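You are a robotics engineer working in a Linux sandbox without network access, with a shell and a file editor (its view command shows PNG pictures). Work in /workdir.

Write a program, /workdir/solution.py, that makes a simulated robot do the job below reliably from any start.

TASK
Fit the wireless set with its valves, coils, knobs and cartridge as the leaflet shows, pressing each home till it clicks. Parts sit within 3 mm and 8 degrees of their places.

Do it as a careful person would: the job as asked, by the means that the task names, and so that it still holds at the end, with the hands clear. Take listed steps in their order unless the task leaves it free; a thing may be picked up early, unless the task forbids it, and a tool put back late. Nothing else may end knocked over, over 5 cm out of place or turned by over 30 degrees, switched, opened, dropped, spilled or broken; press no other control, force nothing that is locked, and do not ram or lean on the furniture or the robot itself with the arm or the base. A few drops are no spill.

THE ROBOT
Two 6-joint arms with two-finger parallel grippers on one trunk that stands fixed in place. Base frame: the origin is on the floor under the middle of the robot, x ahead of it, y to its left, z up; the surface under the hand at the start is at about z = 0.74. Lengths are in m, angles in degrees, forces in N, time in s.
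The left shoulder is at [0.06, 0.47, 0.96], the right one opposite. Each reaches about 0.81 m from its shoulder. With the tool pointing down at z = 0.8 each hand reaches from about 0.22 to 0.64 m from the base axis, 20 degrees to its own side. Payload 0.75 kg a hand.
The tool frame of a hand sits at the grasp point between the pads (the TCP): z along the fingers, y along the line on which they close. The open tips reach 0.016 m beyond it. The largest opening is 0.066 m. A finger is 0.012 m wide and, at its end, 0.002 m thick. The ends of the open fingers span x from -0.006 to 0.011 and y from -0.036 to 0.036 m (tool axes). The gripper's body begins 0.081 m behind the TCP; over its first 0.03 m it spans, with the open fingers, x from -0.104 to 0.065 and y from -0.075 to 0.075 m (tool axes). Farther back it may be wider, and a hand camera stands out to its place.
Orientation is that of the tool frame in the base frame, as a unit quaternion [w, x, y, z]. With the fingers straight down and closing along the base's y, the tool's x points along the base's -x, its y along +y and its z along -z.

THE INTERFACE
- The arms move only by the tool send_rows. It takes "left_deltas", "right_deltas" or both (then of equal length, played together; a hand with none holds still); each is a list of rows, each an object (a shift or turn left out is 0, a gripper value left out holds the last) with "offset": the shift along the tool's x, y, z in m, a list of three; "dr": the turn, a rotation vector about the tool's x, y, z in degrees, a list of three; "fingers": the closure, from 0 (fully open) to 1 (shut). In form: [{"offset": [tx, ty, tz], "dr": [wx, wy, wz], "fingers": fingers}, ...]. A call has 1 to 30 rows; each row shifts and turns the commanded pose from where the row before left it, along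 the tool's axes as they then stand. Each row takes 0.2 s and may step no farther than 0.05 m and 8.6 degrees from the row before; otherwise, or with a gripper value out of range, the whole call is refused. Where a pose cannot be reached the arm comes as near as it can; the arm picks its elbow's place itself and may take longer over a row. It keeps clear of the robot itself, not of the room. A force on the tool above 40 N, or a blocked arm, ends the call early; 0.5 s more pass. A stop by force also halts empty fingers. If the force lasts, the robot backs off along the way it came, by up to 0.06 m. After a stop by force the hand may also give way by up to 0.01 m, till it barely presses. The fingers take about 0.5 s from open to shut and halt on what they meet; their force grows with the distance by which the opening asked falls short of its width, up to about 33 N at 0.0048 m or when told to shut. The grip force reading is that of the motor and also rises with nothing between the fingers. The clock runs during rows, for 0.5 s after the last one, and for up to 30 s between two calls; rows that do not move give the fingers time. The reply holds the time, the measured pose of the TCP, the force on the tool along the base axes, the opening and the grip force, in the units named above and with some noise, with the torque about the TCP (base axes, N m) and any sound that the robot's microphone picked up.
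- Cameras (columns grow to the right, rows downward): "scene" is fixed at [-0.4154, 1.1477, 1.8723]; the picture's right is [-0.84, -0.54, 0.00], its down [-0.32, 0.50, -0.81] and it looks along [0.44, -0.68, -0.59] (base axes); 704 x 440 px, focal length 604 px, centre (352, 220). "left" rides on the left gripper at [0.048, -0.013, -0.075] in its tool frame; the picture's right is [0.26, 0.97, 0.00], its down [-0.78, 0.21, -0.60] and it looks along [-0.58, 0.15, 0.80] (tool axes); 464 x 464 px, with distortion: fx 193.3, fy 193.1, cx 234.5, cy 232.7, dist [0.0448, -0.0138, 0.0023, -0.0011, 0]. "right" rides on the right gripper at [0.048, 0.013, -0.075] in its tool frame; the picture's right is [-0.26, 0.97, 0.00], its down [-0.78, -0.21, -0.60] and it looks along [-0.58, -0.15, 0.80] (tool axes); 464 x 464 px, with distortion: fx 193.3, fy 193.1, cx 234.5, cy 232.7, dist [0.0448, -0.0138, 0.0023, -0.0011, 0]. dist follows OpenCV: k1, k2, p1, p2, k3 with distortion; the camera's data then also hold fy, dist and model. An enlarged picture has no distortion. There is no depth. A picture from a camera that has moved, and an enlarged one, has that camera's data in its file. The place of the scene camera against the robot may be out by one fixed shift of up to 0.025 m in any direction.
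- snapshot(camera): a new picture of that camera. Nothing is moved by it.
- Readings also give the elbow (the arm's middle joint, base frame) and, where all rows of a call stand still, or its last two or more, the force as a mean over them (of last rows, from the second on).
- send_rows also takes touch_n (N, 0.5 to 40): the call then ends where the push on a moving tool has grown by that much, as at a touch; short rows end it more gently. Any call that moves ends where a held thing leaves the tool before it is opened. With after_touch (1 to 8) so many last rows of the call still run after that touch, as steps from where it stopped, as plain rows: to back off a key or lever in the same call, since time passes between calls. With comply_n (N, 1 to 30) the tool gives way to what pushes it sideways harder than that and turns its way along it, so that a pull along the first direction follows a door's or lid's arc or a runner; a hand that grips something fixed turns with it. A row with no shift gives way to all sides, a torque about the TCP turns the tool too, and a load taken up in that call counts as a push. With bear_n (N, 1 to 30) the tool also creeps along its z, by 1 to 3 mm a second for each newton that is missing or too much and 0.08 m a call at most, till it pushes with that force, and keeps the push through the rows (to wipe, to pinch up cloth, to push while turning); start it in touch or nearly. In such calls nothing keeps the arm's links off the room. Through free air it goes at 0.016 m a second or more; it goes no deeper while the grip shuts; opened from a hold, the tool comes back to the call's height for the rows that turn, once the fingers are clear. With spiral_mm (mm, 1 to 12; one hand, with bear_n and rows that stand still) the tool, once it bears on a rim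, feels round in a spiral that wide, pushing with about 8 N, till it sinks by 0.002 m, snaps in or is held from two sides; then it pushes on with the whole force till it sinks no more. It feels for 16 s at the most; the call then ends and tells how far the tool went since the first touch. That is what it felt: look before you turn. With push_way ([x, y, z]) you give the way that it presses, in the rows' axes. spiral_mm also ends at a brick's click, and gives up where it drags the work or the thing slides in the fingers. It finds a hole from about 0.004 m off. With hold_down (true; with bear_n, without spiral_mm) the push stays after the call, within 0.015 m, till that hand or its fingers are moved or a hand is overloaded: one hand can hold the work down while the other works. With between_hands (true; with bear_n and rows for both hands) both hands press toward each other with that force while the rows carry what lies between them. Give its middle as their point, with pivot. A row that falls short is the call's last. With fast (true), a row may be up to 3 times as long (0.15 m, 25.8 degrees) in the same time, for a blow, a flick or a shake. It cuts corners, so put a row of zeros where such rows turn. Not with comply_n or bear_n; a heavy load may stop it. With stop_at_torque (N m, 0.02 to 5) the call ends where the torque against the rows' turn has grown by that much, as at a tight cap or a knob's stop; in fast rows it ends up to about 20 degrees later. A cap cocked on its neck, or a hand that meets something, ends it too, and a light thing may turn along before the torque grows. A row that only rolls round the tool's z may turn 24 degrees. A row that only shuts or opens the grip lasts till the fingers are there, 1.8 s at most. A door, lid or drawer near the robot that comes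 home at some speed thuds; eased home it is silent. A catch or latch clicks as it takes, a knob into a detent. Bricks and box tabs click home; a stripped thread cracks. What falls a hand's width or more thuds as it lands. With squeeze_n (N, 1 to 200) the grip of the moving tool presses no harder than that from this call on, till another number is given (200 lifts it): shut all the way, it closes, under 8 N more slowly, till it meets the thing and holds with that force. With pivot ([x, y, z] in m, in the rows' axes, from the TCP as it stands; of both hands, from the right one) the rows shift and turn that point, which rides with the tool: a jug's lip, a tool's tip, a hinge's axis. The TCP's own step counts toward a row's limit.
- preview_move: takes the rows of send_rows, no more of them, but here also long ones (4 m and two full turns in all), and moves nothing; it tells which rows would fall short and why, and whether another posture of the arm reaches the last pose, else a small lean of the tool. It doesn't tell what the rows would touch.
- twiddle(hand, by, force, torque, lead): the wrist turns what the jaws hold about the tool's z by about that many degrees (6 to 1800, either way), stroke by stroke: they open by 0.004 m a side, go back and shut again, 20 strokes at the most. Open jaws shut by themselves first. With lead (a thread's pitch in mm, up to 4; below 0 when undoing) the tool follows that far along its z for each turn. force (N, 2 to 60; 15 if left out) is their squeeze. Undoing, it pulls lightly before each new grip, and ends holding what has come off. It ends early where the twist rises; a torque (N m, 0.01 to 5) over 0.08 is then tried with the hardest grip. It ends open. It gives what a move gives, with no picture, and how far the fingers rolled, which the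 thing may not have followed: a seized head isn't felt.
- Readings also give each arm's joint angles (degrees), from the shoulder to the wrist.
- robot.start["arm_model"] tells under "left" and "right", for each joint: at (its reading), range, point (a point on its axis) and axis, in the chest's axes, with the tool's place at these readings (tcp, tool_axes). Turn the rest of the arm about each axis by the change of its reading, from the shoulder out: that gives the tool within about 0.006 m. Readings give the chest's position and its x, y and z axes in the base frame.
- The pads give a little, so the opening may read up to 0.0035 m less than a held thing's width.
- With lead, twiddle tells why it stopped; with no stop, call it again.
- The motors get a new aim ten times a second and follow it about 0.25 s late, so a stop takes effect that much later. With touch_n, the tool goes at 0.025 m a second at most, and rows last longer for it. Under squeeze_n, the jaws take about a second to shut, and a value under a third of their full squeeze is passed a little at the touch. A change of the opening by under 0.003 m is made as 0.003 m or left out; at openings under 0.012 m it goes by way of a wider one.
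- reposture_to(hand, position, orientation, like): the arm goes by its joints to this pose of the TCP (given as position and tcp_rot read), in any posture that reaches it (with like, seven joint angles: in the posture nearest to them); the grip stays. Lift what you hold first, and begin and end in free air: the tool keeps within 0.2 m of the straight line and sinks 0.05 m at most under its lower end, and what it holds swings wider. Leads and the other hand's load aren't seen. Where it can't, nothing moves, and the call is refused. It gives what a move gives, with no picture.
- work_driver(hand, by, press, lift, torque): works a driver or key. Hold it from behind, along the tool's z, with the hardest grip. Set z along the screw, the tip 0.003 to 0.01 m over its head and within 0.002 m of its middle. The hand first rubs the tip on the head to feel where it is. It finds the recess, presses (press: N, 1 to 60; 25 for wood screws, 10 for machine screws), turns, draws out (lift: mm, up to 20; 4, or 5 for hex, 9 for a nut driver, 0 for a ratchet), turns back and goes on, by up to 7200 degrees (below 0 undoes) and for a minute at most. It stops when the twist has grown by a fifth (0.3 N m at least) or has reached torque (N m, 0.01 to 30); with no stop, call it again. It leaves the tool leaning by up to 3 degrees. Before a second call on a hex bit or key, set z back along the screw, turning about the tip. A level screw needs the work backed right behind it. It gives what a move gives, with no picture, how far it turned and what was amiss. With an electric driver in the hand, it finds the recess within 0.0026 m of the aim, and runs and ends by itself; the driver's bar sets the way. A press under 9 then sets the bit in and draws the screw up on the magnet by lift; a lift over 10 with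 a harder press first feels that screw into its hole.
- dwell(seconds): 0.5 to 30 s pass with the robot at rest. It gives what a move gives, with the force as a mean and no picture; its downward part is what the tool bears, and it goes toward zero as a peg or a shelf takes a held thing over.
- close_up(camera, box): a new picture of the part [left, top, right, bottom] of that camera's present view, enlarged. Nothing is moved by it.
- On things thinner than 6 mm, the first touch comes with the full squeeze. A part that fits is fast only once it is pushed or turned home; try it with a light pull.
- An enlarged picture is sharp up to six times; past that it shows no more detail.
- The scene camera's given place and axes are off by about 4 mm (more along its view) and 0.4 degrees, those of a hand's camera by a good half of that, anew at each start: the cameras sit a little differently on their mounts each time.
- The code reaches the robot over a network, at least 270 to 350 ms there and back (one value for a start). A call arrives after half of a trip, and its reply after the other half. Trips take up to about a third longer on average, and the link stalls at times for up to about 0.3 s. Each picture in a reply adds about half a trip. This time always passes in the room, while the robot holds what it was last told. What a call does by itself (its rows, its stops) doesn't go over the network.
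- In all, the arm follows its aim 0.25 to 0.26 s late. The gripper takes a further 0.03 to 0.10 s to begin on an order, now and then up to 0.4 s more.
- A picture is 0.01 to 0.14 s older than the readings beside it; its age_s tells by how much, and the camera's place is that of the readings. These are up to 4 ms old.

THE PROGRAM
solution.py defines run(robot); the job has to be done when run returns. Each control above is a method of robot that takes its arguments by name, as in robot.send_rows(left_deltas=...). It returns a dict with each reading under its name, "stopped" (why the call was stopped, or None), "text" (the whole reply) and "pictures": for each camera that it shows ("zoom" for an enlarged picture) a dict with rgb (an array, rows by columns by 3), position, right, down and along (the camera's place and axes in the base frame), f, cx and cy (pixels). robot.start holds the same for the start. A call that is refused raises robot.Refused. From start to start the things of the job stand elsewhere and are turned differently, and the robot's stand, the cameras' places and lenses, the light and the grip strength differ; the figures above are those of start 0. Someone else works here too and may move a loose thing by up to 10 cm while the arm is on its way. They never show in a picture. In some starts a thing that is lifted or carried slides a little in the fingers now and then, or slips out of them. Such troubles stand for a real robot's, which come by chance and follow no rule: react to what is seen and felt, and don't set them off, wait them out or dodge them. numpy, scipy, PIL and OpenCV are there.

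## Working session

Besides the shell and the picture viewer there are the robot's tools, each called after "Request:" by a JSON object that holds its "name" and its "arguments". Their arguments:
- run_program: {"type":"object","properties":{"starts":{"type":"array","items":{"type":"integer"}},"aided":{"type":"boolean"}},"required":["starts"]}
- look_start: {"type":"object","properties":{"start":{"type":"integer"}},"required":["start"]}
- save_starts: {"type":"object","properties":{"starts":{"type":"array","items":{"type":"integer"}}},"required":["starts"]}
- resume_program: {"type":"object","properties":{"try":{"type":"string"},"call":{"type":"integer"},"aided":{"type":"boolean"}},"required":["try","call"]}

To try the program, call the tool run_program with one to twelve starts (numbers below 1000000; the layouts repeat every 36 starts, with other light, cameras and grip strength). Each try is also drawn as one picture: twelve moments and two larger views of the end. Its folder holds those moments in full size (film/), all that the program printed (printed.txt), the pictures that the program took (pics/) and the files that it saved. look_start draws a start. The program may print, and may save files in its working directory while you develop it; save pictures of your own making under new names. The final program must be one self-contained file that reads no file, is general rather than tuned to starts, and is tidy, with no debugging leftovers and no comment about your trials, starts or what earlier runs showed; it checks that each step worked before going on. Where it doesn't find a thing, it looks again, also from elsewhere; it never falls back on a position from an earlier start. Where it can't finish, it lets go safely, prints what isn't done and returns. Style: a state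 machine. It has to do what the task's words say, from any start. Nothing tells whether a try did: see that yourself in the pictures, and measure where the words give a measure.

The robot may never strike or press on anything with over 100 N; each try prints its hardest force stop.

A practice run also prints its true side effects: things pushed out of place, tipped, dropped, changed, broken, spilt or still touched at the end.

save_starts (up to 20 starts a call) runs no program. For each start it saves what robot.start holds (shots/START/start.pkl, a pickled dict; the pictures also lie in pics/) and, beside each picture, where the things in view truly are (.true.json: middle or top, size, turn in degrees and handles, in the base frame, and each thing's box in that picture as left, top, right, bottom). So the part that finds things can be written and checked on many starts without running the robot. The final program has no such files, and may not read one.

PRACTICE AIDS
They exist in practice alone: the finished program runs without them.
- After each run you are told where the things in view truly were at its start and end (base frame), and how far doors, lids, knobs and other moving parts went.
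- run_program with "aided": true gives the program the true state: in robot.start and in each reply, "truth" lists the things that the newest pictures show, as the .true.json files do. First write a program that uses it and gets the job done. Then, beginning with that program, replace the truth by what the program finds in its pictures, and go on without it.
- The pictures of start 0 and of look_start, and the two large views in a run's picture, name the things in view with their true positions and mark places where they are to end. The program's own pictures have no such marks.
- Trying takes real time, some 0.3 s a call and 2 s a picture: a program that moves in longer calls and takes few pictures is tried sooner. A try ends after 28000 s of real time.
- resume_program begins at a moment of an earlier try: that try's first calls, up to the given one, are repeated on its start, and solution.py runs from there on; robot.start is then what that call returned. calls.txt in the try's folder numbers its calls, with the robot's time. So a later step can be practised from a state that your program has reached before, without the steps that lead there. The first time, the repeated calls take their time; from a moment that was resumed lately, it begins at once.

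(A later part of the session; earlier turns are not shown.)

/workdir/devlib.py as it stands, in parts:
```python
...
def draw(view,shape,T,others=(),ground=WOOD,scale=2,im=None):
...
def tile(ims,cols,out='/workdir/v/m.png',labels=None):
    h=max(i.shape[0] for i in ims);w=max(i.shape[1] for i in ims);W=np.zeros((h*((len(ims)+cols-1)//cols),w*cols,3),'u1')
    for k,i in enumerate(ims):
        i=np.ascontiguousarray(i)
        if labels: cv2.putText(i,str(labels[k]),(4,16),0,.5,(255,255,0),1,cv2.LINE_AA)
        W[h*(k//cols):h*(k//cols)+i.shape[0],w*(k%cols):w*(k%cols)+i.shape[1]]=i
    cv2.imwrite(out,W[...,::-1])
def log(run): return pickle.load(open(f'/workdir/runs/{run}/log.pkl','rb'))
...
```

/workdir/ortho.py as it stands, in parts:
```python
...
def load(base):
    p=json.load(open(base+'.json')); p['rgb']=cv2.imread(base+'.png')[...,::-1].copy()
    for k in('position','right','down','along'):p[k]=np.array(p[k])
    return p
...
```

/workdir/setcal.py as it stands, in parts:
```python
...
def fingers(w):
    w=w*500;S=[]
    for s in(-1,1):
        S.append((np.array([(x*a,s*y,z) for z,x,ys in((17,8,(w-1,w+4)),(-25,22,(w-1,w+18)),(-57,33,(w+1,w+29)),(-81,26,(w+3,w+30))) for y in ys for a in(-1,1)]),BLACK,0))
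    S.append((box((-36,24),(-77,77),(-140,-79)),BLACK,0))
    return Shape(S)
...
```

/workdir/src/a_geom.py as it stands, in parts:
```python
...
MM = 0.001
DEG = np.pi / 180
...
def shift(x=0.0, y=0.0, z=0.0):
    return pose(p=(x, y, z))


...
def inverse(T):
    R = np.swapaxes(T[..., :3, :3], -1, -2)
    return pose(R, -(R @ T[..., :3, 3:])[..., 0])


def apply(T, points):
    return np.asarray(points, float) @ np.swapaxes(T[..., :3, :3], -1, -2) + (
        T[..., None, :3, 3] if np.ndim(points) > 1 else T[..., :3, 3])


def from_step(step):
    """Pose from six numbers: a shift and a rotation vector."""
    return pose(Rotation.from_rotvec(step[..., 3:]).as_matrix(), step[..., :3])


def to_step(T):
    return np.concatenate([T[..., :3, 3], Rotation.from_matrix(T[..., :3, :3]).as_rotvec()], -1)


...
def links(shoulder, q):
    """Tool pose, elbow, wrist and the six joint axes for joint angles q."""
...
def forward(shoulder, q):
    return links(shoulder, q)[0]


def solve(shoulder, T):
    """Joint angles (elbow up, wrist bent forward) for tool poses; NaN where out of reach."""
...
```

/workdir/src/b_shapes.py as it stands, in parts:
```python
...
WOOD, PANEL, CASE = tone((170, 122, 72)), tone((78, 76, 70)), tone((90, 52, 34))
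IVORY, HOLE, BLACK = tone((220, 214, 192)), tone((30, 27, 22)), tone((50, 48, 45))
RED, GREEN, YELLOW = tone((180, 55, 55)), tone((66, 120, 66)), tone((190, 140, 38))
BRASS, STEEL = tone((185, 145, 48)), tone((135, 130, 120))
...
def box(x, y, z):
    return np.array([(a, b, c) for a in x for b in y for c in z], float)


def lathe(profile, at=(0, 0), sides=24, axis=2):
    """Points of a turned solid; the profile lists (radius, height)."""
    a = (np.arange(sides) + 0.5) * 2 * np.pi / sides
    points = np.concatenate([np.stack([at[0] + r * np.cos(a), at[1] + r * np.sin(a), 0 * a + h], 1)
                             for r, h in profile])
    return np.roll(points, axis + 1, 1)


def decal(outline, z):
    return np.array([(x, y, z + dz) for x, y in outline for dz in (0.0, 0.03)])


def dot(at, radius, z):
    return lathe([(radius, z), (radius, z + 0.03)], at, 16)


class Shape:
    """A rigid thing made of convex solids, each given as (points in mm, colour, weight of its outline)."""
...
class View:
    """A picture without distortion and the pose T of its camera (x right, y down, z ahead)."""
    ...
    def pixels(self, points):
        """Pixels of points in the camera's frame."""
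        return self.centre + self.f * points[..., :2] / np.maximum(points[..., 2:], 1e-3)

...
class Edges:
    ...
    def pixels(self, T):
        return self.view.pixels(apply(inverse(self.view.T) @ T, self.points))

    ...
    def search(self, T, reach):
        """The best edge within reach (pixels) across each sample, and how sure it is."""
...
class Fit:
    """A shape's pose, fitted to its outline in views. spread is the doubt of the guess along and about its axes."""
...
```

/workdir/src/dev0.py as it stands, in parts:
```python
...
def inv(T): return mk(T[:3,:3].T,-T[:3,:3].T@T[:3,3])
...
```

View /workdir/v/m.png

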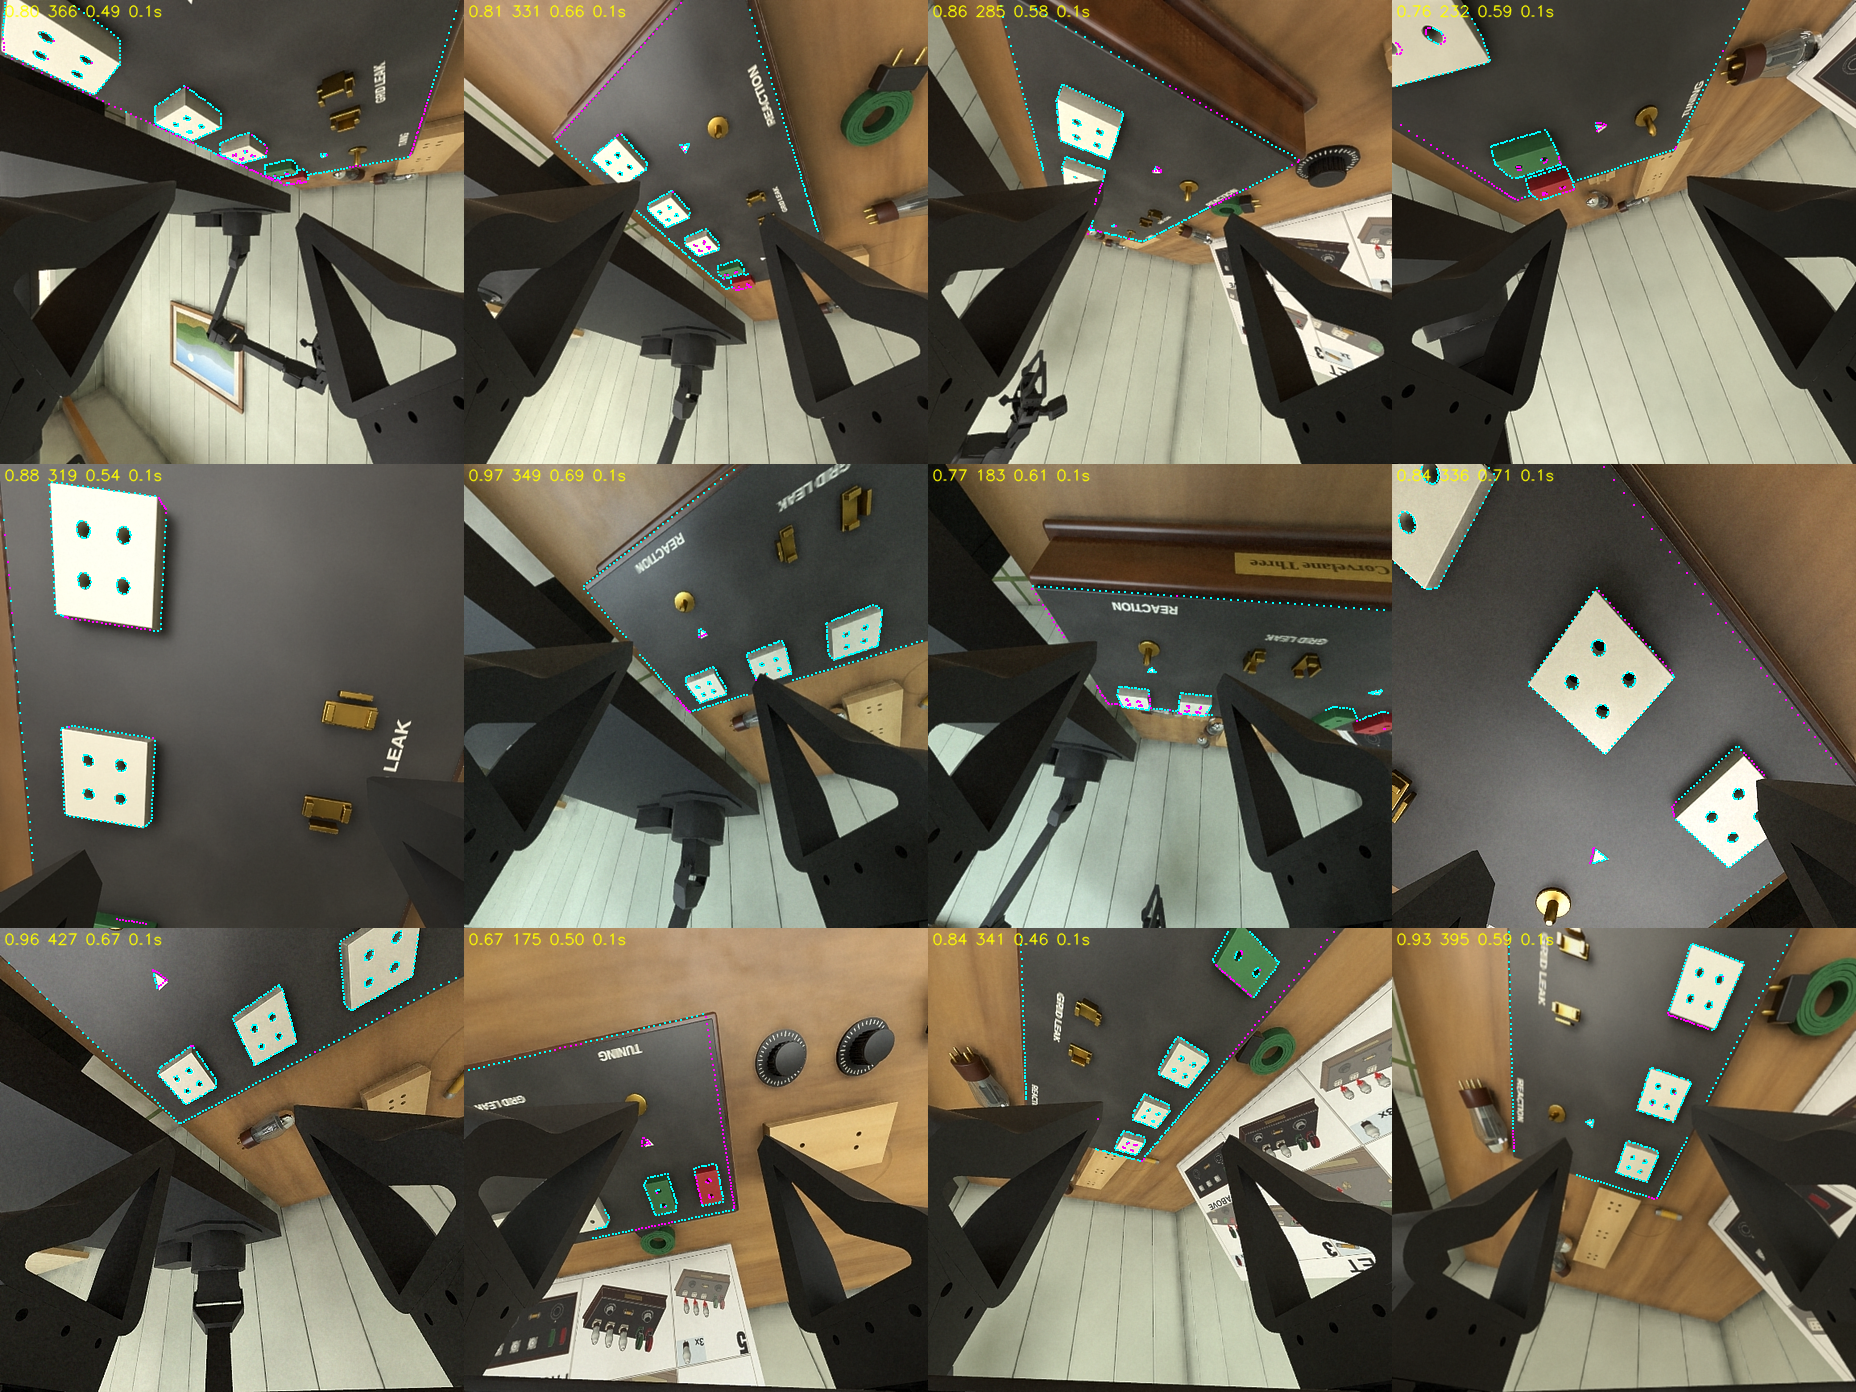

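```bash
cd /workdir; cat > ba.py <<'EOF'
from devlib import *
def bundle(solids_of,g,free,items,iters=4,ground=WOOD,reach=3,spread=None,verbose=True):
    """items: list of dict(views,T,others); solids_of(g)->solid list"""
    g=dict(g)
    def boxes(g): return np.array([(np.min(p,0),np.max(p,0)) for p,_,_ in solids_of(g)])*MM
    for it in range(iters):
        sh=Shape(solids_of(g));B=boxes(g);Bs=[boxes({**g,k:g[k]+.01}) for k in free]
        H=np.eye(len(free))*1e-1;b=np.zeros(len(free));sup=[]
        for d in items:
            f=Fit(d['views'],sh,d.get('guess',d['T']),spread or [.02]*3+[.08]*3,d['others'],d.get('ground',ground),reach=.003,start=d['T']);d['T']=f.T;d['sup']=f.support;sup.append(f.support)
            if f.support<.55 and it>0 or f.support<.4: continue
            Js=[];ms=[];ws=[]
            for e in f.edges:
                at,sure=e.search(f.T,reach)
                M=np.sum((e.pixels(f.T@from_step(np.vstack([np.zeros(6),1e-5*np.eye(6)])))-at)*e.normals,-1);m=M[0];J=list((M[1:]-m)/1e-5)
                P0=e.points;u=(P0-B[e.owner,0])/np.maximum(B[e.owner,1]-B[e.owner,0],1e-9)
                for B2 in Bs:
                    e.points=B2[e.owner,0]+u*(B2[e.owner,1]-B2[e.owner,0]);J.append((np.sum((e.pixels(f.T)-at)*e.normals,-1)-m)/.01)
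                e.points=P0;Js.append(np.array(J));ms.append(m);ws.append(sure*e.weights/(1+(m/1.2)**2)**2)
            J=np.concatenate(Js,1);m=np.concatenate(ms);w=np.concatenate(ws)
            A=(J*w)@J.T;c=(J*w)@m;A[:6,:6]+=np.diag(1/np.array(spread or [.02]*3+[.08]*3)**2);K=A[6:,:6]@np.linalg.inv(A[:6,:6])
            H+=A[6:,6:]-K@A[:6,6:];b+=c[6:]-K@c[:6]
        dx=-np.linalg.solve(H,b)
        for k,x in zip(free,dx): g[k]=round(float(g[k]+x),2)
        if verbose: print(it,'sup %.3f'%np.mean(sup),{k:g[k] for k in free} if it>=iters-2 else '')
    print('sd',dict(zip(free,np.sqrt(np.diag(np.linalg.inv(H))).round(2).tolist())))
    return g
EOF
cat > t.py <<'EOF'
from ba import *
import setcal
from setcal import fingers
G=dict(zp=62,hx=178,hy=93,cz=76,vz=74,cw=11,cl=19,vw=18,cy=48,vy=52,rx=-155,gx=-105,v0=-20,v1=55,v2=130,cp=9,vp=7,hr=2.3,tx=105,ty0=-6,ty1=-14,tw=4.5,ox=0,oy=0,cb=62,vb=62,hz=0,
 sy=-45,sr=9,sh=65,pr=3.2,st=84,s2=81,tx0=0)
def solids(g):
    g=type('G',(),g);S=[(box((-184,184),(-99,99),(8,g.zp-2)),CASE,0),(box((-190,190),(-105,105),(0,8)),CASE,0),(box((g.ox-g.hx,g.ox+g.hx),(g.oy-g.hy,g.oy+g.hy),(g.zp-.1,g.zp)),PANEL,.3)]
    for x,c in((g.rx,RED),(g.gx,GREEN)):
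        S.append((box((x-g.cw,x+g.cw),(g.cy-g.cl,g.cy+g.cl),(g.cb,g.cz)),c,1))
        S+=[(dot((x,g.cy+d),g.hr,g.cz+g.hz),HOLE,1) for d in(-g.cp,g.cp)]
    for x in(g.v0,g.v1,g.v2):
        S.append((box((x-g.vw,x+g.vw),(g.vy-g.vw,g.vy+g.vw),(g.vb,g.vz)),IVORY,1))
        S+=[(dot((x+a,g.vy+b),g.hr,g.vz+g.hz),HOLE,1) for a in(-g.vp,g.vp) for b in(-g.vp,g.vp)]
    for x in(-g.tx+g.tx0,g.tx+g.tx0):
        S.append((decal([(x-g.tw,g.ty0),(x+g.tw,g.ty0),(x,g.ty1)],g.zp),IVORY,1))
        S.append((lathe([(g.sr,g.zp),(g.sr,g.sh)],(x,g.sy)),BRASS,.5))
        S.append((lathe([(g.pr,g.sh),(g.pr,g.s2),(g.pr*.55,g.st)],(x,g.sy),12),BRASS,.5))
    return S
F=fingers(.066)
D=pickle.load(open('cal.pkl','rb'))
items=[dict(views=[View(e['pic'])],T=T,others=[(F,P)]) for run,e,P,T,s,S in D]
free=[k for k in G if k not in('zp','v0','v2','vy','hz','s2')]
g=bundle(solids,G,free,items,7)
print(np.round([d['sup'] for d in items],2))
pickle.dump([(a,b,c,d['T'],d['sup'],f) for (a,b,c,_,_,f),d in zip(D,items)],open('cal2.pkl','wb'))
EOF
python3 t.py
```

```text
0 sup 0.756 
1 sup 0.814 
2 sup 0.844 
3 sup 0.853 
4 sup 0.857 
5 sup 0.858 {'hx': 177.53, 'hy': 92.67, 'cz': 74.31, 'vz': 74.23, 'cw': 11.15, 'cl': 19.12, 'vw': 18.05, 'cy': 47.02, 'rx': -151.89, 'gx': -103.0, 'v1': 55.03, 'cp': 8.99, 'vp': 7.0, 'hr': 2.07, 'tx': 104.98, 'ty0': -4.66, 'ty1': -12.45, 'tw': 4.46, 'ox': 0.3, 'oy': 1.83, 'cb': 62.85, 'vb': 62.44, 'sy': -42.94, 'sr': 8.76, 'sh': 64.99, 'pr': 2.56, 'st': 80.12, 'tx0': 0.01}
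6 sup 0.859 {'hx': 177.55, 'hy': 92.69, 'cz': 74.31, 'vz': 74.25, 'cw': 11.16, 'cl': 19.13, 'vw': 18.05, 'cy': 47.0, 'rx': -151.85, 'gx': -102.98, 'v1': 55.03, 'cp': 8.99, 'vp': 7.0, 'hr': 2.07, 'tx': 104.98, 'ty0': -4.66, 'ty1': -12.44, 'tw': 4.46, 'ox': 0.28, 'oy': 1.87, 'cb': 62.88, 'vb': 62.45, 'sy': -42.93, 'sr': 8.76, 'sh': 64.97, 'pr': 2.54, 'st': 80.12, 'tx0': 0.02}
sd {'hx': 0.05, 'hy': 0.03, 'cz': 0.05, 'vz': 0.04, 'cw': 0.02, 'cl': 0.02, 'vw': 0.01, 'cy': 0.03, 'rx': 0.06, 'gx': 0.04, 'v1': 0.02, 'cp': 0.03, 'vp': 0.01, 'hr': 0.01, 'tx': 0.03, 'ty0': 0.03, 'ty1': 0.07, 'tw': 0.04, 'ox': 0.05, 'oy': 0.03, 'cb': 0.05, 'vb': 0.04, 'sy': 0.04, 'sr': 0.02, 'sh': 0.08, 'pr': 0.04, 'st': 3.16, 'tx0': 0.03}
[0.85 0.62 0.97 0.93 0.93 0.91 0.92 0.98 0.84 0.93 0.85 0.89 0.78 0.97 0.94 0.95 0.93 0.91 0.93 0.94 0.89 0.62 0.89 0.57 0.72 0.89 0.67 0.83 0.96 0.8  0.93 0.81 0.58
 0.42 0.33 0.37 0.46 0.42 0.97 0.9  0.91 0.82 0.99 0.82 0.82 0.97 0.97 0.96 0.8  0.93 0.92 0.79 0.9  0.98 0.91 0.77 0.77 0.94 0.81 0.81 0.78 0.83 0.93 0.95 0.96 0.92
 0.97 0.91 0.98 0.92 0.93 0.9  0.92 0.9  0.87 0.94 0.92 0.93 0.9  0.98 0.99 0.93 0.96 0.93 0.95 0.85 0.89 0.89 0.87 0.94 0.86 0.84 0.95 0.89 0.93 0.9  0.93 0.93 0.88
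 0.95 0.94 0.86 0.87 0.9  0.78 0.91 0.62 0.86 0.87 0.7  0.94 0.96 0.99 0.88 0.66 0.92 0.95 0.92 0.95 0.95 1.   0.48 0.38 0.84 0.92 0.95]
```

```bash
cd /workdir; sed -i 's/^g=bundle.*$//; /^print(np.round/d; /^pickle.dump/d' t.py; cp t.py setcal2.py; cat > t.py <<'EOF'
from setcal2 import *
G.update({'hx': 177.55, 'hy': 92.69, 'cz': 74.31, 'vz': 74.25, 'cw': 11.16, 'cl': 19.13, 'vw': 18.05, 'cy': 47.0, 'rx': -151.85, 'gx': -102.98, 'v1': 55.03, 'cp': 8.99, 'vp': 7.0, 'hr': 2.07, 'tx': 104.98, 'ty0': -4.66, 'ty1': -12.44, 'tw': 4.46, 'ox': 0.28, 'oy': 1.87, 'cb': 62.88, 'vb': 62.45, 'sy': -42.93, 'sr': 8.76, 'sh': 64.97, 'pr': 2.54, 'st': 83, 'tx0': 0.02})
D=pickle.load(open('cal2.pkl','rb'));sh=Shape(solids(G))
idx=[1,21,23,24,32,33,35,37,106,109,121,122]
tile([draw(View(D[i][1]['pic']),sh,D[i][3],[(F,D[i][2])],scale=1) for i in idx],4,labels=idx)
EOF
python3 t.py
```

```text
(no output)
```

View /workdir/v/m.png

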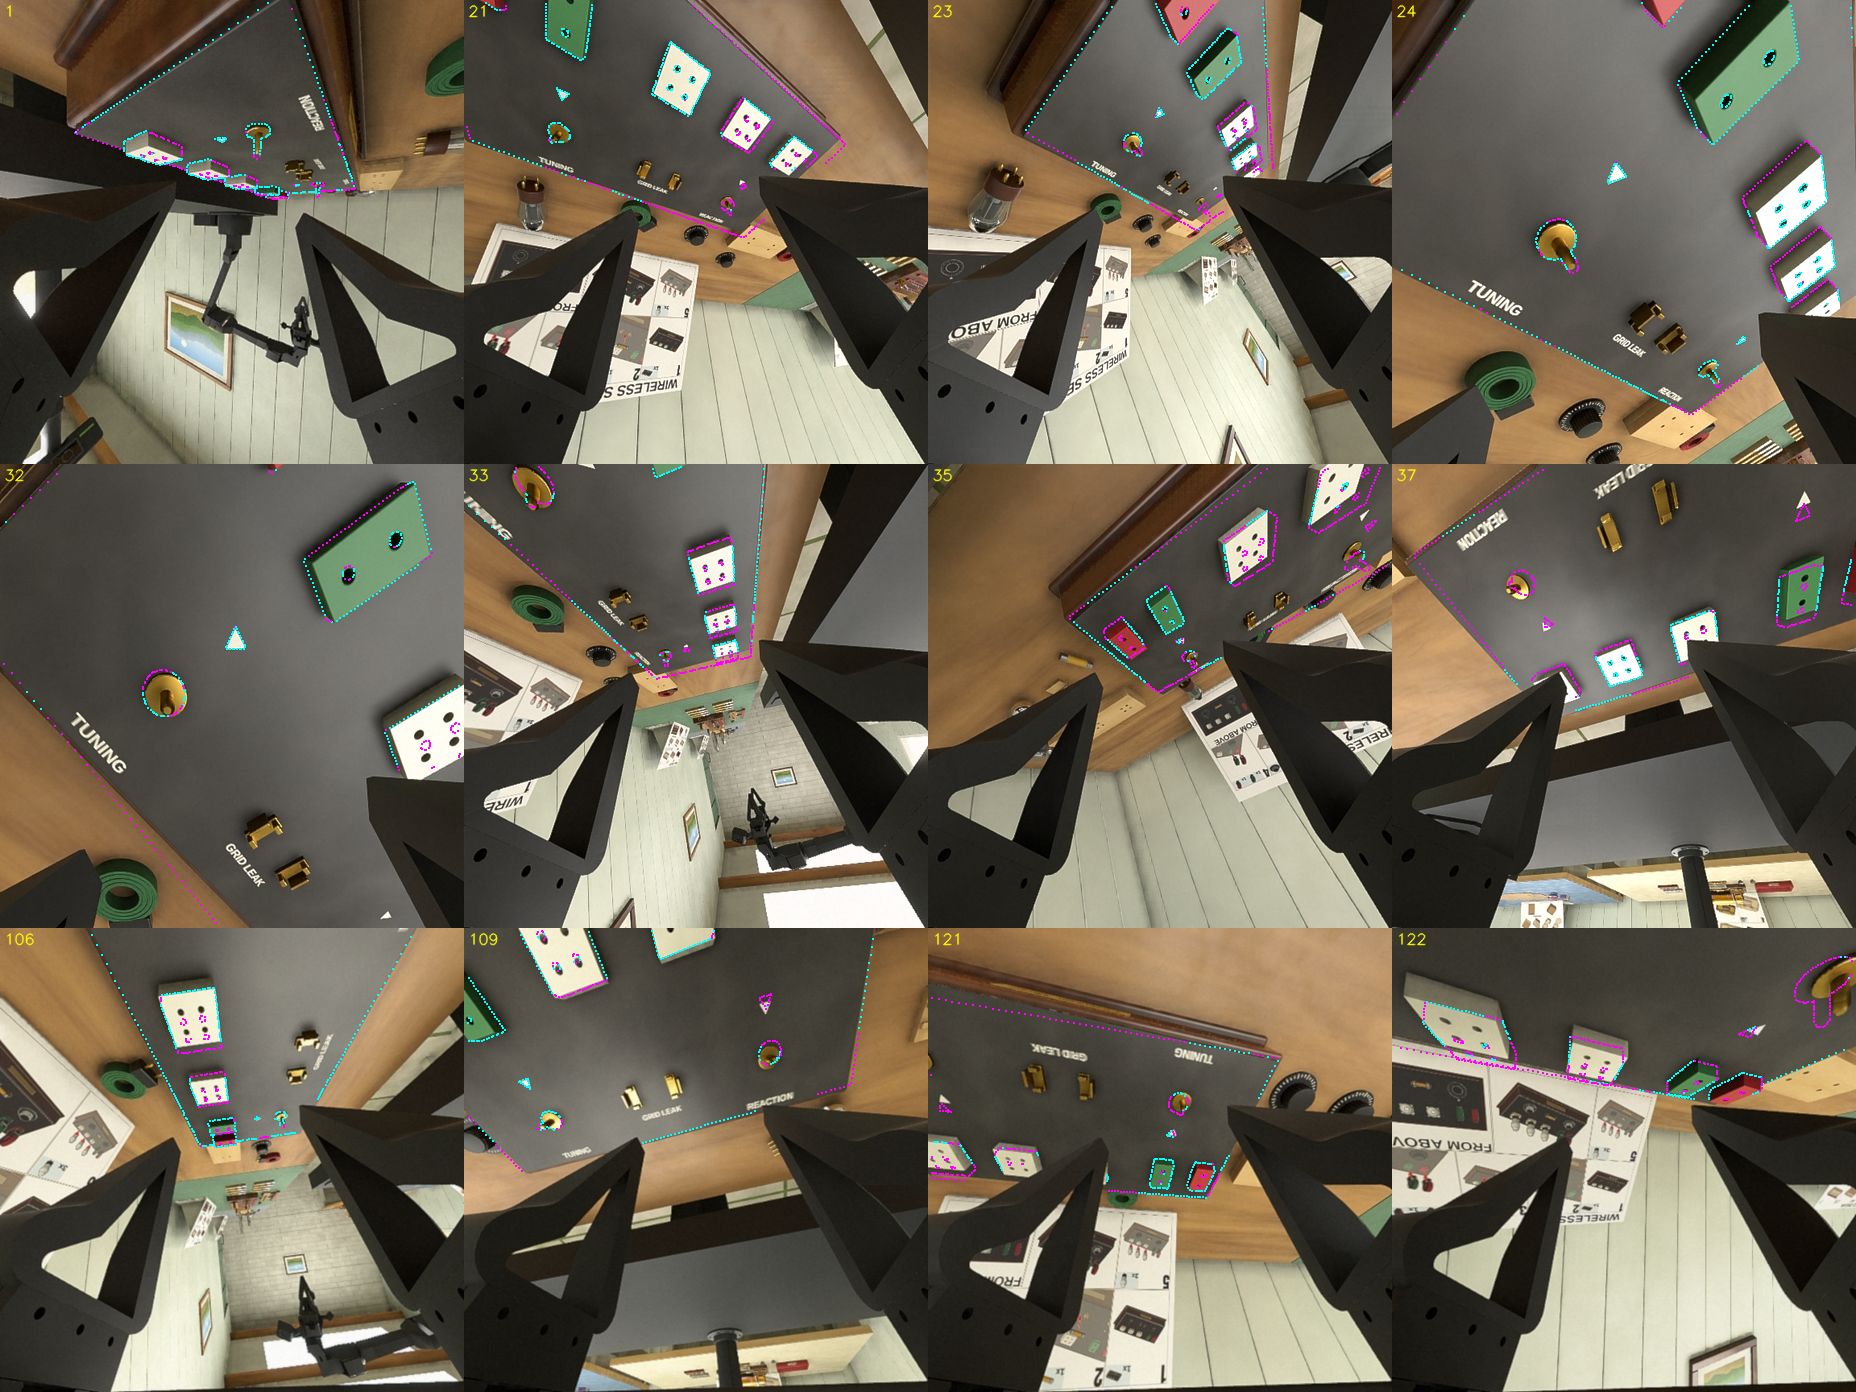

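```bash
cd /workdir; cat > armcal.py <<'EOF'
from devlib import *
SH={'left':np.array([.06,.47,.96]),'right':np.array([.06,-.47,.96])}
def loads(sh,q):
    T,e,w,ax=links(sh,q)
    C=np.stack([sh+(e-sh)*.7,e+(w-e)*.55,apply(T,np.array([-.02,0,-.115]))],-2);m=np.array([.79,.73,.72])
    piv=np.stack([0*e+sh,0*e+sh,e,w,w,w],-2);mask=np.array([[1,1,1],[1,1,1],[0,1,1],[0,0,1],[0,0,1],[0,0,1]])
    mom=np.cross(C[...,None,:,:]-piv[...,:,None,:],[0,0,-9.81])*(m*mask)[...,None]
    return np.sum(mom.sum(-2)*ax,-1)
def getdata(fn,thr=.8):
    D=pickle.load(open(fn,'rb'));out={}
    for i,(run,e,P,T,s,S) in enumerate(D):
        v=View(e['pic']);out.setdefault((run,e['side']),[]).append(dict(i=i,P=P,cam=v.T,M=inverse(v.T)@T,sup=s,S=S,wide=e['tag']=='wide'))
    for k,L in out.items():
        C=from_step(np.mean([to_step(inverse(d['P'])@d['cam']) for d in L],0))
        for d in L: d['C']=C;d['q']=solve(SH[k[1]],d['cam']@inverse(C))
    return out
def predict(sh,q,C,x,mode,shared):
    t=loads(sh,q);dq=x[:6]*DEG+0*q
    if mode>=1: dq=dq+x[15:21]*DEG*t/np.array([1,4,2,.3,.6,.15])
    if mode>=2: dq=dq+x[21:27]*DEG*np.tanh(t/(shared*np.array([1,1,1,1,1,1])))
    return forward(sh,q+dq)@C@from_step(x[6:12]*np.r_[[MM]*3,[DEG]*3])
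if __name__=='__main__':
  out=getdata(sys.argv[1])
  for mode in(0,1,2):
    print('mode',mode)
    for k,L in out.items():
        L=[d for d in L if d['sup']>.8 and d['wide']];q=np.array([d['q'] for d in L]);M=np.array([d['M'] for d in L]);C=L[0]['C'];S=L[0]['S']@shift(y=-.002)
        def err(x):
            S2=S@from_step(np.r_[x[12:14]*MM,x[27]*MM,0,0,x[14]*DEG])
            E=to_step(inverse(predict(SH[k[1]],q,C,x,mode,.03))@S2@inverse(M));return E/np.r_[[MM]*3,[DEG]*3]
        sig=np.r_[[3]*6,[2]*3,[.3]*3,.4,.4,.3,[2]*12,3]
        r=least_squares(lambda x:np.r_[(err(x)/np.r_[[.5]*3,[.2]*3]).ravel(),x/sig],np.zeros(28),loss='soft_l1');x=r.x
        print(k,len(L),'raw',np.sqrt((err(0*x)**2).mean(0)).round(1),'res',np.sqrt((err(x)**2).mean(0)).round(2))
        if mode: print('   off',x[:6].round(1),'cam',x[6:12].round(1),'sag',x[15:21].round(1),'play',x[21:27].round(1),'dz',x[27].round(1))
EOF
python3 armcal.py cal2.pkl
```

```text
mode 0
('007_start4', 'left') 14 raw [5.2 4.  1.4 1.4 1.4 2.4] res [1.21 1.6  0.46 0.44 0.27 0.21]
('007_start4', 'right') 8 raw [8.9 5.7 5.1 3.  4.4 3.9] res [0.74 0.93 0.19 0.28 0.19 0.14]
('007_start5', 'left') 11 raw [2.1 2.6 1.8 1.1 1.1 0.8] res [1.03 0.54 0.48 0.17 0.22 0.14]
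('007_start5', 'right') 16 raw [2.2 4.7 2.6 1.9 1.4 1.3] res [1.19 0.9  0.61 0.33 0.23 0.24]
('007_start8', 'left') 15 raw [6.5 4.4 3.1 1.9 3.2 5.6] res [1.63 1.11 1.14 0.31 0.42 0.26]
('007_start8', 'right') 11 raw [6.6 5.3 4.1 1.7 2.  2.8] res [1.51 1.99 1.24 0.48 0.41 0.49]
mode 1
('007_start4', 'left') 14 raw [5.2 4.  1.4 1.4 1.4 2.4] res [1.25 1.55 0.5  0.44 0.27 0.2 ]
   off [ 0.3 -0.8  0.6 -1.7 -0.  -1.8] cam [-3.  -3.7  1.1 -0.1 -0.  -0. ] sag [ 0.   0.1 -0.4  0.1  0.1  0.2] play [0. 0. 0. 0. 0. 0.] dz 5.2
('007_start4', 'right') 8 raw [8.9 5.7 5.1 3.  4.4 3.9] res [0.78 0.83 0.2  0.28 0.17 0.11]
   off [-1.7 -1.   0.3  4.4 -0.5  2.8] cam [ 0.7 -0.4 -0.2 -0.1 -0.  -0. ] sag [ 0.   0.1  0.6  0.1 -0.5  1.5] play [0. 0. 0. 0. 0. 0.] dz 3.4
('007_start5', 'left') 11 raw [2.1 2.6 1.8 1.1 1.1 0.8] res [1.03 0.54 0.47 0.19 0.22 0.11]
   off [-0.5  0.1  0.   1.4 -0.2 -2. ] cam [ 0.5 -0.7  0.  -0.1  0.1  0. ] sag [-0.   0.1 -0.1  0.1  0.1 -0.1] play [0. 0. 0. 0. 0. 0.] dz 0.3
('007_start5', 'right') 16 raw [2.2 4.7 2.6 1.9 1.4 1.3] res [1.21 0.79 0.59 0.34 0.23 0.23]
   off [ 0.7  0.   1.6 -2.7 -0.1  1.9] cam [ 0.9 -2.5  0.4 -0.1 -0.1 -0.1] sag [-0.   0.1 -0.9 -0.   0.3  0.2] play [0. 0. 0. 0. 0. 0.] dz -0.3
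('007_start8', 'left') 15 raw [6.5 4.4 3.1 1.9 3.2 5.6] res [1.65 1.1  1.1  0.27 0.37 0.31]
   off [ 1.4 -0.   0.8 -3.1  0.8 -4.5] cam [-1.9 -0.8  2.  -0.2 -0.2 -0.1] sag [-0.  -0.  -0.5  0.4  0.5  0.3] play [0. 0. 0. 0. 0. 0.] dz -0.6
('007_start8', 'right') 11 raw [6.6 5.3 4.1 1.7 2.  2.8] res [1.52 2.23 1.01 0.45 0.37 0.54]
   off [-0.5  2.2 -0.  -0.2  1.8 -2.9] cam [-1.7 -1.1 -2.3 -0.2 -0.1 -0. ] sag [ 0.  -0.3 -0.6 -0.3 -1.4 -1.7] play [0. 0. 0. 0. 0. 0.] dz -4.4
mode 2
('007_start4', 'left') 14 raw [5.2 4.  1.4 1.4 1.4 2.4] res [1.26 1.55 0.5  0.44 0.27 0.2 ]
   off [ 0.3 -0.6  0.4 -1.7 -0.  -1.8] cam [-3.  -3.7  1.1 -0.1 -0.  -0. ] sag [-0.   0.1 -0.4  0.1  0.  -0.1] play [ 0.  -0.2  0.2  0.   0.   0.1] dz 5.2
('007_start4', 'right') 8 raw [8.9 5.7 5.1 3.  4.4 3.9] res [0.8  0.8  0.2  0.29 0.17 0.11]
   off [-1.7 -0.6  0.3  4.4 -0.6  2.8] cam [ 0.7 -0.3 -0.3 -0.1 -0.  -0. ] sag [-0.   0.1  0.6  0.1 -0.6  0.2] play [-0.  -0.3  0.1  0.   0.   0.6] dz 2.5
('007_start5', 'left') 11 raw [2.1 2.6 1.8 1.1 1.1 0.8] res [1.02 0.54 0.47 0.18 0.22 0.11]
   off [-0.5  0.1  0.1  1.5 -0.2 -2. ] cam [ 0.6 -0.8  0.1 -0.1  0.1  0. ] sag [-0.   0.  -0.1  0.1 -0.1 -1.1] play [-0.   0.   0.  -0.   0.1  0.4] dz 0.1
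('007_start5', 'right') 16 raw [2.2 4.7 2.6 1.9 1.4 1.3] res [1.24 0.77 0.59 0.34 0.23 0.23]
   off [ 0.7 -0.   1.2 -2.7 -0.1  1.9] cam [ 0.9 -2.6  0.4 -0.1 -0.1 -0.1] sag [-0.   0.1 -0.9  0.1  0.3 -0. ] play [-0.  -0.   0.5 -0.1 -0.   0.1] dz -0.3
('007_start8', 'left') 15 raw [6.5 4.4 3.1 1.9 3.2 5.6] res [1.61 1.1  1.08 0.26 0.38 0.33]
   off [ 1.4  0.   0.6 -3.1  0.8 -4.4] cam [-1.9 -1.   2.  -0.1 -0.2 -0.1] sag [-0.  -0.  -0.5  0.4  0.7  0.1] play [ 0.   0.   0.3 -0.1 -0.1  0. ] dz -0.6
('007_start8', 'right') 11 raw [6.6 5.3 4.1 1.7 2.  2.8] res [1.61 2.36 0.84 0.45 0.33 0.54]
   off [-0.5  1.8  0.3 -0.1  1.7 -3. ] cam [-1.6 -0.9 -1.4 -0.5 -0.   0. ] sag [ 0.  -0.4 -0.9 -0.5 -2.  -0.4] play [ 0.   0.7  0.1  0.4  0.3 -0.5] dz -6.4
```

```bash
cd /workdir
cat > t.py <<'EOF'
from setcal2 import *
import armcal
G.update({'hx': 177.55, 'hy': 92.69, 'cz': 74.31, 'vz': 74.25, 'cw': 11.16, 'cl': 19.13, 'vw': 18.05, 'cy': 47.0, 'rx': -151.85, 'gx': -102.98, 'v1': 55.03, 'cp': 8.99, 'vp': 7.0, 'hr': 2.07, 'tx': 104.98, 'ty0': -4.66, 'ty1': -12.44, 'tw': 4.46, 'ox': 0.28, 'oy': 1.87, 'cb': 62.88, 'vb': 62.45, 'sy': -42.93, 'sr': 8.76, 'sh': 64.97, 'pr': 2.54, 'st': 84, 'tx0': 0.02})
D=pickle.load(open('cal2.pkl','rb'));out=armcal.getdata('cal2.pkl')
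for k,LL in out.items():
    L=[d for d in LL if d['sup']>.8];q=np.array([d['q'] for d in L]);M=np.array([d['M'] for d in L]);C=L[0]['C'];S=L[0]['S']@shift(y=-.002);sh=armcal.SH[k[1]]
    S2=lambda x:S@from_step(np.r_[x[12:14]*MM,x[27]*MM,0,0,x[14]*DEG])
    err=lambda x:to_step(inverse(armcal.predict(sh,q,C,x,0,1))@S2(x)@inverse(M))/np.r_[[MM]*3,[DEG]*3]
    x=least_squares(lambda x:np.r_[(err(x)/np.r_[[.5]*3,[.2]*3]).ravel(),x/np.r_[[3]*6,[2]*3,[.3]*3,.4,.4,.3,[2]*12,3]],np.zeros(28),loss='soft_l1').x
    for d in LL:
        if d['sup']<.9: items[d['i']]['T']=d['cam']@inverse(armcal.predict(sh,d['q'],C,x,0,1))@S2(x)
        else: items[d['i']]['T']=D[d['i']][3]
g=bundle(solids,G,[k for k in free if k!='st'],items,8,reach=4)
print(np.round([d['sup'] for d in items],2))
pickle.dump([(a,b,c,d['T'],d['sup'],f) for (a,b,c,_,_,f),d in zip(D,items)],open('cal3.pkl','wb'))
EOF
python3 t.py | tail -8; python3 armcal.py cal3.pkl | head -7
```

```text
5 sup 0.893 
6 sup 0.893 {'hx': 177.65, 'hy': 92.72, 'cz': 74.3, 'vz': 74.28, 'cw': 11.18, 'cl': 19.13, 'vw': 18.05, 'cy': 47.03, 'rx': -151.9, 'gx': -102.98, 'v1': 55.03, 'cp': 8.99, 'vp': 7.0, 'hr': 2.07, 'tx': 104.96, 'ty0': -4.65, 'ty1': -12.47, 'tw': 4.49, 'ox': 0.22, 'oy': 2.0, 'cb': 62.92, 'vb': 62.49, 'sy': -42.93, 'sr': 8.78, 'sh': 64.94, 'pr': 2.55, 'tx0': 0.04}
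7 sup 0.894 {'hx': 177.65, 'hy': 92.72, 'cz': 74.3, 'vz': 74.28, 'cw': 11.18, 'cl': 19.13, 'vw': 18.05, 'cy': 47.03, 'rx': -151.9, 'gx': -102.98, 'v1': 55.03, 'cp': 8.99, 'vp': 7.0, 'hr': 2.07, 'tx': 104.96, 'ty0': -4.65, 'ty1': -12.47, 'tw': 4.49, 'ox': 0.22, 'oy': 2.0, 'cb': 62.92, 'vb': 62.49, 'sy': -42.93, 'sr': 8.78, 'sh': 64.94, 'pr': 2.55, 'tx0': 0.04}
sd {'hx': 0.05, 'hy': 0.03, 'cz': 0.04, 'vz': 0.03, 'cw': 0.01, 'cl': 0.02, 'vw': 0.01, 'cy': 0.03, 'rx': 0.06, 'gx': 0.04, 'v1': 0.02, 'cp': 0.03, 'vp': 0.01, 'hr': 0.01, 'tx': 0.03, 'ty0': 0.03, 'ty1': 0.06, 'tw': 0.04, 'ox': 0.04, 'oy': 0.03, 'cb': 0.04, 'vb': 0.03, 'sy': 0.04, 'sr': 0.02, 'sh': 0.08, 'pr': 0.04, 'tx0': 0.03}
[0.85 0.64 0.96 0.92 0.98 0.92 0.92 0.99 0.83 0.94 0.85 0.89 0.77 0.96 0.94 0.95 0.93 0.91 0.93 0.94 0.88 0.88 0.87 0.77 0.72 0.9  0.81 0.83 0.96 0.87 0.93 0.82 0.9
 0.76 0.9  0.92 0.94 0.81 0.97 0.9  0.9  0.83 0.99 0.82 0.8  0.97 0.97 0.96 0.75 0.93 0.93 0.78 0.9  0.97 0.9  0.73 0.79 0.95 0.81 0.81 0.77 0.82 0.92 0.95 0.96 0.92
 0.96 0.9  0.98 0.92 0.93 0.9  0.92 0.9  0.89 0.95 0.92 0.93 0.92 0.99 0.99 0.92 0.95 0.93 0.96 0.86 0.88 0.88 0.87 0.94 0.84 0.7  0.95 0.88 0.93 0.9  0.93 0.93 0.88
 0.95 0.93 0.86 0.86 0.93 0.77 0.91 0.86 0.86 0.86 0.96 0.94 0.96 0.99 0.89 0.64 0.91 0.94 0.92 0.95 0.94 1.   0.89 0.86 0.83 0.91 0.94]
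mode 0
('007_start4', 'left') 14 raw [5.2 4.1 1.4 1.4 1.4 2.5] res [1.35 1.74 0.46 0.47 0.32 0.23]
('007_start4', 'right') 14 raw [9.  6.1 4.7 3.1 4.3 4.2] res [1.32 1.4  0.83 0.44 0.33 0.26]
('007_start5', 'left') 11 raw [2.  2.6 1.9 1.  1.1 0.8] res [1.05 0.52 0.6  0.22 0.21 0.13]
('007_start5', 'right') 16 raw [2.2 4.7 2.6 1.9 1.4 1.3] res [1.13 0.91 0.57 0.31 0.22 0.22]
('007_start8', 'left') 15 raw [6.4 4.6 3.  1.9 3.2 5.6] res [1.43 1.21 0.84 0.3  0.34 0.28]
('007_start8', 'right') 15 raw [7.3 5.  3.9 1.5 2.2 2.8] res [1.25 1.85 1.19 0.47 0.33 0.4 ]
```

```bash
cd /workdir
cat > t.py <<'EOF'
from devlib import *
from armcal import SH,loads
import matplotlib
EOF
cat > t.py <<'EOF'
from devlib import *
from armcal import SH,loads
SG={'left':np.array([-1,1,1,-1,1,-1.]),'right':np.ones(6)}
for run in('004_start2','007_start4','007_start5','007_start8'):
  L=log(run)
  for s in SH:
    E=[];TAU=[];DQ=[];G=[];prev=None
    M=[e for e in L if e['kind']=='move' and e['side']==s]
    for k,e in enumerate(M):
        r=e['r'];q=np.delete(r[s+'_joint angles'],2)*DEG*SG[s];qc=solve(SH[s],e['cmd'])
        if np.abs(qc-q).max()>.05:continue
        T,el,w,ax=links(SH[s],q);piv=np.array([SH[s],SH[s],el,w,w,w])
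        J=np.c_[np.cross(ax,T[:3,3]-piv),ax]
        E.append((qc-q)/DEG);TAU.append(J@np.r_[r[s+'_wrist_force'],r[s+'_wrist_torque']]);DQ.append((qc-prev)/DEG if prev is not None else 0*q);prev=qc;G.append(loads(SH[s],q))
    E,TAU,DQ,G=map(np.array,(E,TAU,DQ,G))
    print(run,s,'K',np.array([np.polyfit(E[:,j]*DEG,TAU[:,j],1)[0] for j in range(6)]).round(0),'corr',np.array([np.corrcoef(E[:,j],TAU[:,j])[0,1] for j in range(6)]).round(2))
    if run[2]=='7':
        for nm,sg in(('up',1),('dn',-1)): print('    ',nm,np.array([E[DQ[:,j]*sg>2,j].mean() for j in range(6)]).round(2),np.array([E[DQ[:,j]*sg>2,j].std() for j in range(6)]).round(2))
    else: print('    ',np.percentile(E,[3,97],axis=0).round(2).tolist())
EOF
python3 t.py
```

```text
004_start2 left K [ -38.  -10. -211.   -5.  166.  -15.] corr [-0.68 -0.12 -0.92 -0.04  0.37 -0.94]
     [[-0.52, -0.68, -0.93, 0.43, -0.22, -0.67], [0.39, 0.75, 0.32, 0.6, 0.26, 0.2]]
004_start2 right K [ -39.   -5. -184.    8.  192.  -13.] corr [-0.71 -0.05 -0.91  0.08  0.55 -0.86]
     [[-0.33, -1.13, -0.47, -0.5, -0.55, -0.0], [0.55, 0.37, 0.95, -0.5, -0.03, 0.83]]
007_start4 left K [   6.   22. -156.   -2.  -57.   -4.] corr [ 0.06  0.4  -0.66 -0.11 -0.15 -0.48]
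     up [-0.01  0.24  0.52  0.37  0.15  0.54] [0.54 0.27 0.17 0.43 0.25 0.2 ]
     dn [-0.11 -0.93 -0.32 -0.3  -0.21 -0.63] [0.08 0.49 0.58 0.32 0.18 0.36]
007_start4 right K [ -19.   10. -191.   -6. -166.   -8.] corr [-0.27  0.15 -0.53 -0.21 -0.44 -0.71]
     up [ 0.25  0.23  0.48  0.29 -0.07  0.38] [0.11 0.24 0.16 0.28 0.27 0.16]
     dn [-0.27 -0.77 -0.12  0.2  -0.1  -0.48] [0.32 0.2  0.32 0.15 0.14 0.27]
007_start5 left K [-13.   8. -46.  -3. -81.  -4.] corr [-0.07  0.1  -0.21 -0.15 -0.28 -0.44]
     up [-0.02  0.22  0.52 -0.1  -0.18  0.81] [0.47 0.41 0.23 0.14 0.48 0.4 ]
     dn [-0.03 -0.83 -0.16 -0.75 -0.38 -0.17] [0.09 0.42 0.82 0.43 0.34 0.26]
007_start5 right K [ -10.   18. -170.    0.    2.   -6.] corr [-0.12  0.26 -0.65  0.    0.01 -0.74]
     up [ 0.13  0.05  0.88  0.44 -0.12  0.66] [0.12 0.31 0.16 0.17 0.33 0.12]
     dn [-0.09 -1.11  0.1  -0.12 -0.52 -0.54] [0.34 0.44 0.47 0.19 0.23 0.28]
007_start8 left K [  1.  40. -80.  -2. -51.  -4.] corr [ 0.01  0.5  -0.32 -0.09 -0.12 -0.42]
     up [-0.02 -0.14  0.88  0.34 -0.37  0.37] [0.53 0.37 0.26 0.22 0.4  0.21]
     dn [-0.3  -1.14  0.26 -0.14 -0.44 -0.23] [0.08 0.62 0.77 0.3  0.18 0.45]
007_start8 right K [ -20.   27. -118.   12.  -85.   -6.] corr [-0.14  0.43 -0.42  0.49 -0.28 -0.58]
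     up [ 0.11  0.01  0.78  0.18 -0.19  0.38] [0.18 0.3  0.13 0.26 0.45 0.22]
     dn [-0.07 -1.08  0.1  -0.4  -0.42 -0.39] [0.37 0.55 0.61 0.26 0.28 0.15]
```

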